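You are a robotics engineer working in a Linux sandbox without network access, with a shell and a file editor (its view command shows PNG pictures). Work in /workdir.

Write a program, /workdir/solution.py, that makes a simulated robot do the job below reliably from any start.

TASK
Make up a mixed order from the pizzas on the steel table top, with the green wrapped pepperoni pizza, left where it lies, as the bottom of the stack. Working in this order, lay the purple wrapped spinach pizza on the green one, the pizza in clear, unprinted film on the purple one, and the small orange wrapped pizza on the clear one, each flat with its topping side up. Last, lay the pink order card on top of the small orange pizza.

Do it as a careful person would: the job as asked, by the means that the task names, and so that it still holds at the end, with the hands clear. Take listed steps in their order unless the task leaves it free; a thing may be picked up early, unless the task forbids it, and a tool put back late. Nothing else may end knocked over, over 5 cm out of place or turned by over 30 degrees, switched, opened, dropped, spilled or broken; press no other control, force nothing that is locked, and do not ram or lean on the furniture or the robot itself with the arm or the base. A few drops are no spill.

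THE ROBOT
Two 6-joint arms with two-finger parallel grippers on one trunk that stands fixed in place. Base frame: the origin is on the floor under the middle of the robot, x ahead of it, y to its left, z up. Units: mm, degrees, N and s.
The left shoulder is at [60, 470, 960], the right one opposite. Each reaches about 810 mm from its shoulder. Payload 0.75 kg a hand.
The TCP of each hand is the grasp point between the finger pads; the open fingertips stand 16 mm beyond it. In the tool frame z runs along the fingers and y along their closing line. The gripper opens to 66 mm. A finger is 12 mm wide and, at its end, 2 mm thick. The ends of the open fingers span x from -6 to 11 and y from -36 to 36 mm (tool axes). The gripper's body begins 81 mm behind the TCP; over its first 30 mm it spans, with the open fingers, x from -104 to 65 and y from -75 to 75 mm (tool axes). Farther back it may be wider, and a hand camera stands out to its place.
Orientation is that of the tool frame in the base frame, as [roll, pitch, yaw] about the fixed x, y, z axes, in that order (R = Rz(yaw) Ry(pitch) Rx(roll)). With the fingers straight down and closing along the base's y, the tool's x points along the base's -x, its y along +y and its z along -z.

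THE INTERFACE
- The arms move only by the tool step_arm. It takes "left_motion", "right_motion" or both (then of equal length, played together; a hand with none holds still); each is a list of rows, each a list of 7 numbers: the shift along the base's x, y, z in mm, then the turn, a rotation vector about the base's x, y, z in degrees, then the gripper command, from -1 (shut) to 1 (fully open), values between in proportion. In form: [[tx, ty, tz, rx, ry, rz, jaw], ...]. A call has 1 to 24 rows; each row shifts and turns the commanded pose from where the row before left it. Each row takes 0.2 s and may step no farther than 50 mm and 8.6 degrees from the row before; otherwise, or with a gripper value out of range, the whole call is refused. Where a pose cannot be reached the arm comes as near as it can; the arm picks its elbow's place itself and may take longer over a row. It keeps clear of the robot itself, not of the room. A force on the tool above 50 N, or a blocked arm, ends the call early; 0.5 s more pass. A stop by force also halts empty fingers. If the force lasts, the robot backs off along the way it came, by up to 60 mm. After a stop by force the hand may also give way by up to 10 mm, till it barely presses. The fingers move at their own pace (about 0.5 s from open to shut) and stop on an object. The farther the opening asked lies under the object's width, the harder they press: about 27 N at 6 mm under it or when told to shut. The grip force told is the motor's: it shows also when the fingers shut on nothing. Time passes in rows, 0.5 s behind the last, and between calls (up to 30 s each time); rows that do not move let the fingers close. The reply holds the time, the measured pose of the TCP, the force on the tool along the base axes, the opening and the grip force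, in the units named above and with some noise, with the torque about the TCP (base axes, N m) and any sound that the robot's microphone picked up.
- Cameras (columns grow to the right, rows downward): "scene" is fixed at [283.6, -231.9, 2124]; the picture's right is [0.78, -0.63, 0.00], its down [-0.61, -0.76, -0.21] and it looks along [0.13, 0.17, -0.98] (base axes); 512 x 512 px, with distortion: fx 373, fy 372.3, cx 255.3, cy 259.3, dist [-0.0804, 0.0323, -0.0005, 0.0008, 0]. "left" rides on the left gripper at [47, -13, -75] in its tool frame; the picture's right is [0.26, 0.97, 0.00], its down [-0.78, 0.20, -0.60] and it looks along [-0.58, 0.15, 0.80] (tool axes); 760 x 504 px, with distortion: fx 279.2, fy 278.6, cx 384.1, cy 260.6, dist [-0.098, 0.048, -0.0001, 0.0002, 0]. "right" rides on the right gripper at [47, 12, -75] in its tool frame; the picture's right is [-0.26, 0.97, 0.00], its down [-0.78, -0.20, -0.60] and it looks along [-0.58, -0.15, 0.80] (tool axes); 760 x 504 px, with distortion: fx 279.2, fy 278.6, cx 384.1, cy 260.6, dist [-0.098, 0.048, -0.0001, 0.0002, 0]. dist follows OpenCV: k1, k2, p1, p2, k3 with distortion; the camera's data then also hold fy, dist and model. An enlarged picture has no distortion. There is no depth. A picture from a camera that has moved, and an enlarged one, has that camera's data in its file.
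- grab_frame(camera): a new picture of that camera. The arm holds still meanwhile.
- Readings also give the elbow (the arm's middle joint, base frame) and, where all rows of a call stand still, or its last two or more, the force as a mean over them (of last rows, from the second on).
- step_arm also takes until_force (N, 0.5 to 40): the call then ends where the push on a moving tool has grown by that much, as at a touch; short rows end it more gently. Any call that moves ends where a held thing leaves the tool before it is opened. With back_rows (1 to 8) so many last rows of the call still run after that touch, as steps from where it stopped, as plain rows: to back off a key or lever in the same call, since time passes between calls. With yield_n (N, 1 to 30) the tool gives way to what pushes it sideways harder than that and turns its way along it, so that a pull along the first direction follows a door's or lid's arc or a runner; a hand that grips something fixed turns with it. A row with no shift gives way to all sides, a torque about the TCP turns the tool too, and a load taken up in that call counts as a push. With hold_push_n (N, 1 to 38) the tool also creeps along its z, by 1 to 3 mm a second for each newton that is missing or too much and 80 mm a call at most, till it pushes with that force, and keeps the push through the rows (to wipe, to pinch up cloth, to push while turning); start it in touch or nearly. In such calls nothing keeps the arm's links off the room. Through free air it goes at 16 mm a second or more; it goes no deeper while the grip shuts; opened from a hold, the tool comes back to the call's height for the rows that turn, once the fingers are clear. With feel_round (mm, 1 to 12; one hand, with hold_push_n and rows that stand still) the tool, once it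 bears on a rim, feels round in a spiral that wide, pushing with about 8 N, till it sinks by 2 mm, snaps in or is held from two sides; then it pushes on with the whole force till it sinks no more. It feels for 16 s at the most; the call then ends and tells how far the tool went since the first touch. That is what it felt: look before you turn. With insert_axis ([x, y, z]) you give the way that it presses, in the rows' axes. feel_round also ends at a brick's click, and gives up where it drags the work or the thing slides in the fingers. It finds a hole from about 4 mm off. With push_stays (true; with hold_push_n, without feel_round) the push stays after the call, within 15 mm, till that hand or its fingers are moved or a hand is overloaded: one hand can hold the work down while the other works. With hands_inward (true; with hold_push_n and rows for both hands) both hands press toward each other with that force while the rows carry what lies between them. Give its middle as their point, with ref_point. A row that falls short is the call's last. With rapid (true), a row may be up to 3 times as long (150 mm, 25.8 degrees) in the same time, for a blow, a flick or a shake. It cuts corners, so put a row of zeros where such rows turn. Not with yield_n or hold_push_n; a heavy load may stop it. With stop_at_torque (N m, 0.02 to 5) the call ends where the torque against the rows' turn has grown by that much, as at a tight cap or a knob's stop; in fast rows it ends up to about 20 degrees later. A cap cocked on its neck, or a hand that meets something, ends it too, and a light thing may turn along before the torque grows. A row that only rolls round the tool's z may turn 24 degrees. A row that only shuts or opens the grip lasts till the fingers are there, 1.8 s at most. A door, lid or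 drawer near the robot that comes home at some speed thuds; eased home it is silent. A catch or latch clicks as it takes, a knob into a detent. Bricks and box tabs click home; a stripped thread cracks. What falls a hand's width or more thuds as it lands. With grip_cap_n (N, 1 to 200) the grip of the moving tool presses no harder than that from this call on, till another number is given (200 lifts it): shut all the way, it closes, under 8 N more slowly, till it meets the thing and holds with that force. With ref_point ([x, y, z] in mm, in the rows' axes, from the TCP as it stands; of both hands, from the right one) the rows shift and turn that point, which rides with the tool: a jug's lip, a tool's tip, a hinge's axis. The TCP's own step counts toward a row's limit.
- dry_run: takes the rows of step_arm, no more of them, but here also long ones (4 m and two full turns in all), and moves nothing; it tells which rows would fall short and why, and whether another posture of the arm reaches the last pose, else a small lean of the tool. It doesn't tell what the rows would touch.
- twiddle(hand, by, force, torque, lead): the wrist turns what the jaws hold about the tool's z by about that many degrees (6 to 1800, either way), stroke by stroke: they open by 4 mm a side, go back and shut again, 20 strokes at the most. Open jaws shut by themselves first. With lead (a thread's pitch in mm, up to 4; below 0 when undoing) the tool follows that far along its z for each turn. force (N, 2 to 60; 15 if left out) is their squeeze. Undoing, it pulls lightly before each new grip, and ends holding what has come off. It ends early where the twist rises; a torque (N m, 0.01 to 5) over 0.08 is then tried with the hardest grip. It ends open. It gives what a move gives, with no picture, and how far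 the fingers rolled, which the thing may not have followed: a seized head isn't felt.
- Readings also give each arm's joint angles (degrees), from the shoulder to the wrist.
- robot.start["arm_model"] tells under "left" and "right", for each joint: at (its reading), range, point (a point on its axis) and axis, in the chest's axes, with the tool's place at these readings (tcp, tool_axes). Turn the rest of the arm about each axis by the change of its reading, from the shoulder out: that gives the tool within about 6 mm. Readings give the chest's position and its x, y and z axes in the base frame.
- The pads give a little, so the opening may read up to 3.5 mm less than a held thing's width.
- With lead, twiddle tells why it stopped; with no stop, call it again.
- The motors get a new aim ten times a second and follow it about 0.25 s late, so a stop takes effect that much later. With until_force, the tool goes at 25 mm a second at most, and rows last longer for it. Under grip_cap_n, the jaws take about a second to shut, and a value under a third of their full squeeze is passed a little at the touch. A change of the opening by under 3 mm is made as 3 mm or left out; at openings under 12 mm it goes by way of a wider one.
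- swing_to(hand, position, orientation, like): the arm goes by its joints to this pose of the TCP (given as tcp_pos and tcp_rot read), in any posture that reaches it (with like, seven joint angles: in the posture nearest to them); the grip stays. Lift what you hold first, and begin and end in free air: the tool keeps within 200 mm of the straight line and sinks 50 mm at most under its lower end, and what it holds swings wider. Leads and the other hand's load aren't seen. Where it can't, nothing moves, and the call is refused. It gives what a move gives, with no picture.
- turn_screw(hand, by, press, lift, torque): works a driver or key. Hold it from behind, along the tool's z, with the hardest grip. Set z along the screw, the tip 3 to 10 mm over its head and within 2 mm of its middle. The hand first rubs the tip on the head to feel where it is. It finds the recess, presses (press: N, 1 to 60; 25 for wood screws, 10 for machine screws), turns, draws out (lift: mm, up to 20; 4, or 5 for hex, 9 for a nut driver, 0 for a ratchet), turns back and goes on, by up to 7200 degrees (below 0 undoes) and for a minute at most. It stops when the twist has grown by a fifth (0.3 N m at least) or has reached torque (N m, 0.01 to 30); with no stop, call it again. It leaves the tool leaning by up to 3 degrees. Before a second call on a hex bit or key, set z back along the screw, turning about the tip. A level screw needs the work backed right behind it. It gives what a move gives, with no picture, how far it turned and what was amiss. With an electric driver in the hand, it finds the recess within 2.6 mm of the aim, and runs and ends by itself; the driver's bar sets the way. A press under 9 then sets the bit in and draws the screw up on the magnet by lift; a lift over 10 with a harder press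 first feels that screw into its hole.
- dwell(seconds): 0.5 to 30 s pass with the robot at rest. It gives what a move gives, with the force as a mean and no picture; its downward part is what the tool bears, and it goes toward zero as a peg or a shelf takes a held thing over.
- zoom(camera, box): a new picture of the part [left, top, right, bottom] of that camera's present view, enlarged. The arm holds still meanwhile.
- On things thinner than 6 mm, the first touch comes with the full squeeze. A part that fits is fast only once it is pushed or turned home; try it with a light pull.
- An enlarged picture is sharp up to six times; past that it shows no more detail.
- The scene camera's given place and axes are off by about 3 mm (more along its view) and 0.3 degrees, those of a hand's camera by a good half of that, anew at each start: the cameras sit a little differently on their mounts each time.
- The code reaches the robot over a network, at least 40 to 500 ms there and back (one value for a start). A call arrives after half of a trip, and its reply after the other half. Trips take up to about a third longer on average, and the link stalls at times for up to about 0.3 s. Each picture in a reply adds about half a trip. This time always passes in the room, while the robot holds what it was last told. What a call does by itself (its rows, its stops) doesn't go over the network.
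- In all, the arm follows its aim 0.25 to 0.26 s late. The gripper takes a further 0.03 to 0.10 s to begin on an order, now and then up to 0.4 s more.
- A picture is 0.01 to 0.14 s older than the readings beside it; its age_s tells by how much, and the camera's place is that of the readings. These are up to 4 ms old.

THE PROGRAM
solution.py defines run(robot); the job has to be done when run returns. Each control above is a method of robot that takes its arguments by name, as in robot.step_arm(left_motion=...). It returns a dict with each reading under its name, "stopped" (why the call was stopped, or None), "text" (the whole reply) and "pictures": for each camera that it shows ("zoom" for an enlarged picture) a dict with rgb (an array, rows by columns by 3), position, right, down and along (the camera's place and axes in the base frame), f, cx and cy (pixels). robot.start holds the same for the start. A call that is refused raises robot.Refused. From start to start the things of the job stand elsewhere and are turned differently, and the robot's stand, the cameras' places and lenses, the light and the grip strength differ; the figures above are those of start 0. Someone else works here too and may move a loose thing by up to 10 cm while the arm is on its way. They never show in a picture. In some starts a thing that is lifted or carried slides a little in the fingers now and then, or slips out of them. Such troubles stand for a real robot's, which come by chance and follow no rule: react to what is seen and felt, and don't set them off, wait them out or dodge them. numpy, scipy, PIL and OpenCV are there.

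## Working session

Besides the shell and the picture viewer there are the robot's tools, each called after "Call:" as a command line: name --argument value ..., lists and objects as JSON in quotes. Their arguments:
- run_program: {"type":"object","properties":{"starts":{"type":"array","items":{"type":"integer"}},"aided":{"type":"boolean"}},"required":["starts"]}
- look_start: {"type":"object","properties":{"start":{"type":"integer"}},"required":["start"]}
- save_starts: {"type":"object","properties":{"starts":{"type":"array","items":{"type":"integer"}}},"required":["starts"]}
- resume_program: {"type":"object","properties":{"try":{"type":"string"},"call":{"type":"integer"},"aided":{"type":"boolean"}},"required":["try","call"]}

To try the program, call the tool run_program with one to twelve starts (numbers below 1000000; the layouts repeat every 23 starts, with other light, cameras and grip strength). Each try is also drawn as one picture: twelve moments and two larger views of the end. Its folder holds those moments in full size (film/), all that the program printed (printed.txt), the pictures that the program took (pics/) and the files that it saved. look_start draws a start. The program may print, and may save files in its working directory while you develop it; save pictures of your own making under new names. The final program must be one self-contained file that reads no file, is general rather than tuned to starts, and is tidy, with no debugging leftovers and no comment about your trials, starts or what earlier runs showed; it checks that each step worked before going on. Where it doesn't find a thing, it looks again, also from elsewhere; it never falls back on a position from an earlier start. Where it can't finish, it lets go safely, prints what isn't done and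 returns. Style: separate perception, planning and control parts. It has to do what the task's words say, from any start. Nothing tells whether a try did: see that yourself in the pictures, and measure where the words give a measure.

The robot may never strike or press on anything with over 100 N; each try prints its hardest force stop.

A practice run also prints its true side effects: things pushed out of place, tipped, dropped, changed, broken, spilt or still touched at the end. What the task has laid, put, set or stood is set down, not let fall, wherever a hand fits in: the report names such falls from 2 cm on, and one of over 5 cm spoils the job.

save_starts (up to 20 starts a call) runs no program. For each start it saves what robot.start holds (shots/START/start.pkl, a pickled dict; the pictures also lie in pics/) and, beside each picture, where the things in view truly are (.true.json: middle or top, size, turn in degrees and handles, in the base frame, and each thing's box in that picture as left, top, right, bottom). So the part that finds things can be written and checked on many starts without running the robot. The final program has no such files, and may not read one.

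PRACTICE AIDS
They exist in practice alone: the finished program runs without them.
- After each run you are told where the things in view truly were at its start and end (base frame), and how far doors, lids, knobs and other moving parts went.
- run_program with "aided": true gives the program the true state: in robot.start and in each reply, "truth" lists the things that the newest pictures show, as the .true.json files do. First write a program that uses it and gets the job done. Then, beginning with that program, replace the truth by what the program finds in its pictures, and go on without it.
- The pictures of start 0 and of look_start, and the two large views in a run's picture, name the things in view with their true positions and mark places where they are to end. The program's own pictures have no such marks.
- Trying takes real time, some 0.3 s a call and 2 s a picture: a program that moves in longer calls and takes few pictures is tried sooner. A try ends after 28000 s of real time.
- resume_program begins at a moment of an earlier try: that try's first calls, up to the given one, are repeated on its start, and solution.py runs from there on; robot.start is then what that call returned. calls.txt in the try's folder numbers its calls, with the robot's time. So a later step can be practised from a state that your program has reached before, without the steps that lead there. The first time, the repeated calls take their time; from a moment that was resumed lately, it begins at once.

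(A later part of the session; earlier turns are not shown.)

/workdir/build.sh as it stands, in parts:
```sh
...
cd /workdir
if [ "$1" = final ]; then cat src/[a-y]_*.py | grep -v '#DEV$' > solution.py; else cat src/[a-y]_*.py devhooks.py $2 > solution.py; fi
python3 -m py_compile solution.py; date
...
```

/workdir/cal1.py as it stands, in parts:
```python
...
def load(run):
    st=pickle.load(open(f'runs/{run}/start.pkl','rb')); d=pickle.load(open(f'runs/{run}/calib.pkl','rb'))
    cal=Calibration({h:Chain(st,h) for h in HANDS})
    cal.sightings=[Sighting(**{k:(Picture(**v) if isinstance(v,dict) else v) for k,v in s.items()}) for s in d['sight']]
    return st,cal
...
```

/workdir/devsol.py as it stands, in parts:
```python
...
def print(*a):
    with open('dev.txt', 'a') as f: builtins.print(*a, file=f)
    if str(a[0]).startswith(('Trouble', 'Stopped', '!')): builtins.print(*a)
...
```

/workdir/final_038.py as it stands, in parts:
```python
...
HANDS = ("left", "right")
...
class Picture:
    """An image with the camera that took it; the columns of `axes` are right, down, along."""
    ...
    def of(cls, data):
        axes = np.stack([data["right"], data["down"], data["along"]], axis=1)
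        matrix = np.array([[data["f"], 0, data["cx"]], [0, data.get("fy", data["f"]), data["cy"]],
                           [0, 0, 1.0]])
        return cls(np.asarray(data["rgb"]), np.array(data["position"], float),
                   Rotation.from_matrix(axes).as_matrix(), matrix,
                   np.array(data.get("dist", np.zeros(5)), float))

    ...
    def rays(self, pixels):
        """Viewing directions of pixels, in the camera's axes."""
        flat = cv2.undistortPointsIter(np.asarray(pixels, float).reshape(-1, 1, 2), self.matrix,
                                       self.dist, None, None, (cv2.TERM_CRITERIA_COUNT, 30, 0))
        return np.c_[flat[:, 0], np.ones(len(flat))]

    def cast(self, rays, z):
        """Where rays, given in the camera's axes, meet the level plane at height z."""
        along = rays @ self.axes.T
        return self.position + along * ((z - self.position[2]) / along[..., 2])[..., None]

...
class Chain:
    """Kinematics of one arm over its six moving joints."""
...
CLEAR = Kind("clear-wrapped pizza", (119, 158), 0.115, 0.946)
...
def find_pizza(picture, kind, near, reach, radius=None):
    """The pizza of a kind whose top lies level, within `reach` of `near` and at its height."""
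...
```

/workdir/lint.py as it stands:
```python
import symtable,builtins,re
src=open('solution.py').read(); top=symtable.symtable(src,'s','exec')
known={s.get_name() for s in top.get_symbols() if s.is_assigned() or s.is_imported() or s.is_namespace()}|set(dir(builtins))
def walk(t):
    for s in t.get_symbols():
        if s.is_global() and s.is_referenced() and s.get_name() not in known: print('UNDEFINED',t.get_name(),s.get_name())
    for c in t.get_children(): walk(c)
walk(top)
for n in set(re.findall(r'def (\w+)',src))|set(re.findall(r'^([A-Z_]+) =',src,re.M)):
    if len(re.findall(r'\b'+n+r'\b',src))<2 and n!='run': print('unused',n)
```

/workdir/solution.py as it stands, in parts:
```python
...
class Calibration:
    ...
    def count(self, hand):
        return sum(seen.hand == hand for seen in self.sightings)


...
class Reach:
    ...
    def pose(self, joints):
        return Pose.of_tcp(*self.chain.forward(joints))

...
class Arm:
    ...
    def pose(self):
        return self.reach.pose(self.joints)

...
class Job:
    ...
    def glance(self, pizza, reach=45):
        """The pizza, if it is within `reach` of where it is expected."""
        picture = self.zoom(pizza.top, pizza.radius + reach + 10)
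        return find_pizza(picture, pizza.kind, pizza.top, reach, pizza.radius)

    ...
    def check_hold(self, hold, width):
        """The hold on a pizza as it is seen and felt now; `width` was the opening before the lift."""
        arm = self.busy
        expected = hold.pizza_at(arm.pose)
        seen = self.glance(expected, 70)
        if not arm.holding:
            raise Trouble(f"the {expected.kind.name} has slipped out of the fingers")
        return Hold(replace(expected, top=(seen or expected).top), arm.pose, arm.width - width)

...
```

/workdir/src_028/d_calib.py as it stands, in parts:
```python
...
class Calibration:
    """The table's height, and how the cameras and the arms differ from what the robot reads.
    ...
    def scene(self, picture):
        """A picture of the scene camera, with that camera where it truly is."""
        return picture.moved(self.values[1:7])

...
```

```bash
cd /workdir && sed -n 1,76p src/d_calib.py | grep -n -A4 'def scene'; cat > t5.py <<'E'
import json, sys, pickle, numpy as np
from PIL import Image
exec(open(sys.argv[1]).read())
np.set_printoptions(precision=1, suppress=True)
def pic(f):
    d=json.load(open(f+'.json')); d['rgb']=np.array(Image.open(f+'.png').convert('RGB')); return Picture.of(d)
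st=pickle.load(open('runs/043_start894/start.pkl','rb'))
cal=Calibration({h:Chain(st,h) for h in HANDS}); cal.values=pickle.load(open('runs/043_start894/calib.pkl','rb'))['values']
p=cal.scene(pic('runs/039_start894/pics/156_zoom')); rng=np.random.default_rng(0)
print('centre of the picture',p.cast(p.rays([np.array(p.rgb.shape[1::-1])/2]),938))
C=Counter()
for i in range(80):
    near=np.array([570,550,938.])+rng.normal(0,2,3)
    q=find_pizza(p,CLEAR,near,70,146.5+rng.normal(0,1))
    C[q and tuple((np.round(q.top[:2]/5)*5).tolist())]+=1
print(C)
E
python3 t5.py final_038.py; sed -n 126,136p runs/039_start894/calls.txt; cat runs/039_start894/pics/156_zoom.json
```

```text
40:    def scene(self, picture):
41-        """A picture of the scene camera, with that camera where it truly is."""
42-        return picture.moved(self.values[1:7])
43-
44-    def hand_view(self, hand, joints, picture):
centre of the picture [[592.  554.5 938. ]]
Counter({(570.0, 545.0): 78, (570.0, 550.0): 2})
126 185.6 s step_arm
127 188.9 s step_arm
128 189.1 s zoom
129 192.0 s step_arm
130 193.2 s step_arm
131 194.3 s step_arm
132 195.4 s step_arm
133 197.0 s step_arm
134 197.2 s zoom
135 198.3 s step_arm
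136 199.4 s step_arm
{"position": [972.7, 141.8, 2116.0], "right": [-0.1689, 0.9856, 0.0], "down": [0.9223, 0.158, -0.3526], "along": [-0.3476, -0.0596, -0.9358], "f": 1349.8, "cx": -264.6, "cy": 120.2, "age_s": 0.104}
```

```bash
cd /workdir && python3 - <<'E'
s=open('final_038.py').read()
a="        seen = self.glance(expected, 70)\n"
assert s.count(a)==1
open('solution.py','w').write(s.replace(a,a+"        print('held', arm.reading['time_s'], width, arm.width, expected.top.round(1), round(expected.radius,1), seen and (seen.top.round(1), round(seen.radius,1)), arm.pose.tip.round(1), arm.reading[arm.hand+'_tcp_pos'])\n"))
E
```

```text
(no output)
```

Call:
run_program --starts '[894]' --aided true

```text
start 894: the program ran to its end; ended at 353 s after 225 calls; force stops 0; side effects: none; picture: runs/044_start894/film.png
truly, at the start (base frame, mm): wrapped pizza middle [663.0, 253.0, 917.0], turned -176.0 degrees; wrapped pizza middle [673.0, -57.0, 917.0], turned -176.0 degrees; clear-wrapped pizza middle [572.0, 548.0, 914.0], turned -176.0 degrees; small wrapped pizza middle [680.0, -352.0, 918.0], turned -176.0 degrees; order card middle [638.0, -510.0, 908.0], turned -86.0 degrees
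truly, at the end (base frame, mm): wrapped pizza middle [672.0, -57.0, 939.0], turned 164.0 degrees; wrapped pizza middle [673.0, -57.0, 917.0], turned -176.0 degrees; clear-wrapped pizza middle [672.0, -54.0, 959.0], turned 166.0 degrees; small wrapped pizza middle [673.0, -54.0, 978.0], turned -157.0 degrees; order card middle [640.0, -60.0, 990.0], turned -81.0 degrees; piece of crust middle [756.0, -629.0, 916.0]; scrap tub middle [759.0, -662.0, 946.0], turned -86.0 degrees
Done: find the pizzas and the table.
held 147.5 22.0 22.4 [624.2 255.5 942.3] 151.0 (array([627.5, 255.7, 942.3]), np.float64(151.1)) [542.6 248.4 932.2] [531.8, 230.1, 924.9]
held 153.6 22.0 22.8 [602.8 -36.6 966.2] 151.0 (array([603.6, -34.5, 966.2]), np.float64(150.8)) [520.4 -15.  956.1] [503.8, -26.6, 953.4]
Done: lay the purple pizza on the green pizza.
held 194.4 16.8 16.8 [570.6 546.5 936.3] 147.5 (array([571. , 546.2, 936.3]), np.float64(147.2)) [490.6 541.9 928.8] [483.7, 528.7, 918.7]
held 198.4 16.8 16.8 [591.4 278.1 938. ] 147.5 (array([591. , 277.5, 938. ]), np.float64(146.5)) [511.1 273.6 930.6] [500.4, 256.2, 922.5]
held 204.8 16.8 16.8 [596.2 -35.9 993.5] 147.5 (array([595.6, -36.4, 993.5]), np.float64(146.5)) [519.8 -12.3 986.1] [503.2, -23.7, 983.3]
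Done: lay the clear-wrapped pizza on the purple pizza.
held 260.9 21.6 22.0 [ 658.4 -358.   942.3] 130.3 (array([ 658.6, -358. ,  942.3]), np.float64(129.3)) [ 586.6 -362.8  932.2] [569.4, -370.1, 931.7]
held 267.1 21.6 22.0 [ 590.7  -91.5 1009.2] 130.3 (array([ 590.8,  -91.2, 1009.2]), np.float64(129.0)) [ 524.6 -120.4  999.2] [511.8, -132.0, 996.7]
Done: lay the orange pizza on the clear-wrapped pizza.
Done: lay the order card on the orange pizza.
```

```bash
cd /workdir && cp final_038.py solution.py; cmp solution.py runs/039_start894/solution.py && echo restored
```

```text
restored
```

```bash
cd /workdir && cmp solution.py final_038.py && python3 lint.py && grep -n '#' solution.py | cut -c1-170; grep -niE 'start [0-9]|trial|earlier|practice|debug' solution.py
```

```text
24:TIP = 16.0                  # the fingertips stand this far beyond the TCP
32:# ------------------------------------------------------------------ geometry and arm model
196:# ------------------------------------------------------------------ perception
202:    radii: tuple        # the least and the greatest radius to look for
204:    circle: float       # where its top turns darker outward: the label's ring, or the crust
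205:    hue: float = None   # of the label's ring against the label's ground; None without a label
215:# The open fingers' outline as the right hand's camera sees it, in the tool's frame.
224:    top: np.ndarray     # the middle of its upper face
272:    point: np.ndarray   # on the near edge of its top
539:# ------------------------------------------------------------------ calibration
541:WORKTOP_HEIGHT = 900.0      # of a usual work table; only the first guess for the calibration
551:    close: Picture      # with its camera given in the tool's frame
553:    height: float       # of the points above the table
615:# ------------------------------------------------------------------ planning
617:GRIP_SHARE = 0.45           # how far the fingers should reach over a pizza's rim, of its radius
618:PINCH_DEPTH = 16.0          # how far they should reach over the card's edge
619:CARD_OPENING = 24.0         # lets the card tip down between the fingers
620:DRAG_OPENING = 14.0         # two fingertips side by side keep a dragged thing from turning
621:EDGE_GAP = 7.0              # between the lower fingertip and the table or the stack
622:SAFE_HEIGHT = 200.0         # of the TCP over the table, for swings and long moves
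793:    depth: float = 0.0      # of a grip
801:    gape: float = 0.0       # how far its weight has prised the fingers open
962:# ------------------------------------------------------------------ control
970:    # Per joint, in degrees: friction, friction and sag per m of the arm's own leverage, sag per N m of load.
981:        self.load = (0.0, 0.0)      # downward force on the hand, and how far beyond the TCP it acts
984:        self.aim = self.pose        # where the last move was to end
985:        self.senses = np.zeros(6)   # which way each joint moved last
1129:# ------------------------------------------------------------------ the job
1131:WORK_MIDDLE, WORK_REACH = (700, 0), (300, 800)      # the area in front of the robot that is searched
1132:PIZZA_WEIGHT = 4.2          # N
1133:CENTRED = 10.0              # a pizza this near the middle of the one below needs no more pushing
1134:ASKEW = 20.0                # one this far off it can't be left so
1135:GENTLE, BRISK = 6.0, 44.0   # mm a row in a drag; in a brisk one the fingertips slip less
1136:# For the calibration: the pizza's place in the row, counted from the hand's side, then the
1137:# hand's yaw outward from the arm's line, its pitch and its roll.
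1148:        self.drags = Counter()  # how often each thing has been dragged
1149:        self.busy = None        # the arm that is away from its rest
1150:        self.way_down = []      # poses that lead a held thing back onto the table
1152:    # -------- looking
1288:    # -------- moving
1369:    # -------- the pizzas
1468:    # -------- the card
1485:        least, gap = (10, EDGE_GAP) if self.drags["card"] < 2 else (5, 3)   # a shallow pinch is the last resort
1529:    # -------- the whole
```

Call:
run_program --starts '[921,929,932,940,963]'

```text
start 921: the program ran to its end; ended at 340 s after 227 calls; force stops 0; side effects: none; picture: runs/045_start921/film.png
truly, at the start (base frame, mm): wrapped pizza middle [636.0, 156.0, 904.0], turned -178.0 degrees; wrapped pizza middle [635.0, -154.0, 904.0], turned -178.0 degrees; clear-wrapped pizza middle [553.0, 537.0, 902.0], turned -54.0 degrees; small wrapped pizza middle [633.0, -449.0, 906.0], turned -178.0 degrees; order card middle [581.0, -615.0, 895.0], turned -88.0 degrees
truly, at the end (base frame, mm): wrapped pizza middle [636.0, -154.0, 927.0], turned 161.0 degrees; wrapped pizza middle [635.0, -154.0, 904.0], turned -178.0 degrees; clear-wrapped pizza middle [633.0, -154.0, 946.0], turned -57.0 degrees; small wrapped pizza middle [632.0, -157.0, 966.0], turned -161.0 degrees; order card middle [637.0, -151.0, 978.0], turned -86.0 degrees; piece of crust middle [700.0, -728.0, 903.0]; scrap tub middle [702.0, -762.0, 933.0], turned -88.0 degrees
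Done: find the pizzas and the table.
Done: lay the purple pizza on the green pizza.
Done: lay the clear-wrapped pizza on the purple pizza.
Done: lay the orange pizza on the clear-wrapped pizza.
Done: lay the order card on the orange pizza.

start 929: the program ran to its end; ended at 448 s after 258 calls; force stops 0; side effects: none; picture: runs/045_start929/film.png
truly, at the start (base frame, mm): wrapped pizza middle [685.0, 213.0, 912.0], turned 174.0 degrees; wrapped pizza middle [659.0, -69.0, 912.0], turned 174.0 degrees; clear-wrapped pizza middle [724.0, 520.0, 909.0], turned 170.0 degrees; small wrapped pizza middle [615.0, -355.0, 913.0], turned 174.0 degrees; order card middle [559.0, -513.0, 903.0], turned -96.0 degrees
truly, at the end (base frame, mm): wrapped pizza middle [657.0, -67.0, 931.0], turned 152.0 degrees; wrapped pizza middle [659.0, -69.0, 912.0], turned 174.0 degrees; clear-wrapped pizza middle [654.0, -65.0, 949.0], turned 148.0 degrees; small wrapped pizza middle [654.0, -69.0, 966.0], turned -165.0 degrees; order card middle [659.0, -65.0, 977.0], turned -80.0 degrees; piece of crust middle [655.0, -649.0, 912.0]; scrap tub middle [653.0, -683.0, 942.0], turned -96.0 degrees; piece of crust middle [649.0, -716.0, 911.0]
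Done: find the pizzas and the table.
Done: lay the purple pizza on the green pizza.
Done: lay the clear-wrapped pizza on the purple pizza.
Done: lay the orange pizza on the clear-wrapped pizza.
Done: lay the order card on the orange pizza.

start 932: the program ran to its end; ended at 396 s after 259 calls; force stops 0; side effects: none; picture: runs/045_start932/film.png
truly, at the start (base frame, mm): wrapped pizza middle [602.0, 173.0, 909.0], turned -86.0 degrees; wrapped pizza middle [598.0, -125.0, 909.0], turned -180.0 degrees; clear-wrapped pizza middle [609.0, 480.0, 907.0], turned -98.0 degrees; small wrapped pizza middle [590.0, -422.0, 910.0], turned -180.0 degrees; order card middle [550.0, -585.0, 901.0], turned -90.0 degrees
truly, at the end (base frame, mm): wrapped pizza middle [597.0, -122.0, 929.0], turned -104.0 degrees; wrapped pizza middle [598.0, -125.0, 909.0], turned -180.0 degrees; clear-wrapped pizza middle [593.0, -122.0, 946.0], turned -119.0 degrees; small wrapped pizza middle [594.0, -122.0, 963.0], turned -162.0 degrees; order card middle [601.0, -119.0, 974.0], turned -83.0 degrees; piece of crust middle [660.0, -711.0, 909.0]; scrap tub middle [661.0, -745.0, 939.0], turned -90.0 degrees; piece of crust middle [661.0, -778.0, 909.0]
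Done: find the pizzas and the table.
Done: lay the purple pizza on the green pizza.
Done: lay the clear-wrapped pizza on the purple pizza.
Done: lay the orange pizza on the clear-wrapped pizza.
Done: lay the order card on the orange pizza.

start 940: the program ran to its end; ended at 357 s after 222 calls; force stops 0; side effects: none; picture: runs/045_start940/film.png
truly, at the start (base frame, mm): wrapped pizza middle [663.0, 253.0, 917.0], turned -176.0 degrees; wrapped pizza middle [673.0, -57.0, 917.0], turned -176.0 degrees; clear-wrapped pizza middle [572.0, 548.0, 914.0], turned -176.0 degrees; small wrapped pizza middle [680.0, -352.0, 918.0], turned -176.0 degrees; order card middle [638.0, -510.0, 908.0], turned -86.0 degrees
truly, at the end (base frame, mm): wrapped pizza middle [675.0, -56.0, 939.0], turned 165.0 degrees; wrapped pizza middle [677.0, -58.0, 917.0], turned -176.0 degrees; clear-wrapped pizza middle [671.0, -52.0, 959.0], turned 163.0 degrees; small wrapped pizza middle [670.0, -55.0, 978.0], turned -160.0 degrees; order card middle [655.0, -58.0, 990.0], turned -81.0 degrees; piece of crust middle [756.0, -629.0, 916.0]; scrap tub middle [759.0, -662.0, 946.0], turned -86.0 degrees
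Done: find the pizzas and the table.
Done: lay the purple pizza on the green pizza.
Done: lay the clear-wrapped pizza on the purple pizza.
Done: lay the orange pizza on the clear-wrapped pizza.
Done: lay the order card on the orange pizza.

start 963: the program ran to its end; ended at 335 s after 224 calls; force stops 0; side effects: none; picture: runs/045_start963/film.png
truly, at the start (base frame, mm): wrapped pizza middle [663.0, 253.0, 917.0], turned -176.0 degrees; wrapped pizza middle [673.0, -57.0, 917.0], turned -176.0 degrees; clear-wrapped pizza middle [572.0, 548.0, 914.0], turned -176.0 degrees; small wrapped pizza middle [680.0, -352.0, 918.0], turned -176.0 degrees; order card middle [638.0, -511.0, 908.0], turned -86.0 degrees
truly, at the end (base frame, mm): wrapped pizza middle [673.0, -55.0, 939.0], turned 167.0 degrees; wrapped pizza middle [674.0, -57.0, 917.0], turned -176.0 degrees; clear-wrapped pizza middle [674.0, -50.0, 959.0], turned 166.0 degrees; small wrapped pizza middle [672.0, -50.0, 978.0], turned -158.0 degrees; order card middle [634.0, -58.0, 990.0], turned -80.0 degrees; piece of crust middle [756.0, -629.0, 916.0]; scrap tub middle [759.0, -662.0, 946.0], turned -86.0 degrees
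Done: find the pizzas and the table.
Done: lay the purple pizza on the green pizza.
Done: lay the clear-wrapped pizza on the purple pizza.
Done: lay the orange pizza on the clear-wrapped pizza.
Done: lay the order card on the orange pizza.
```

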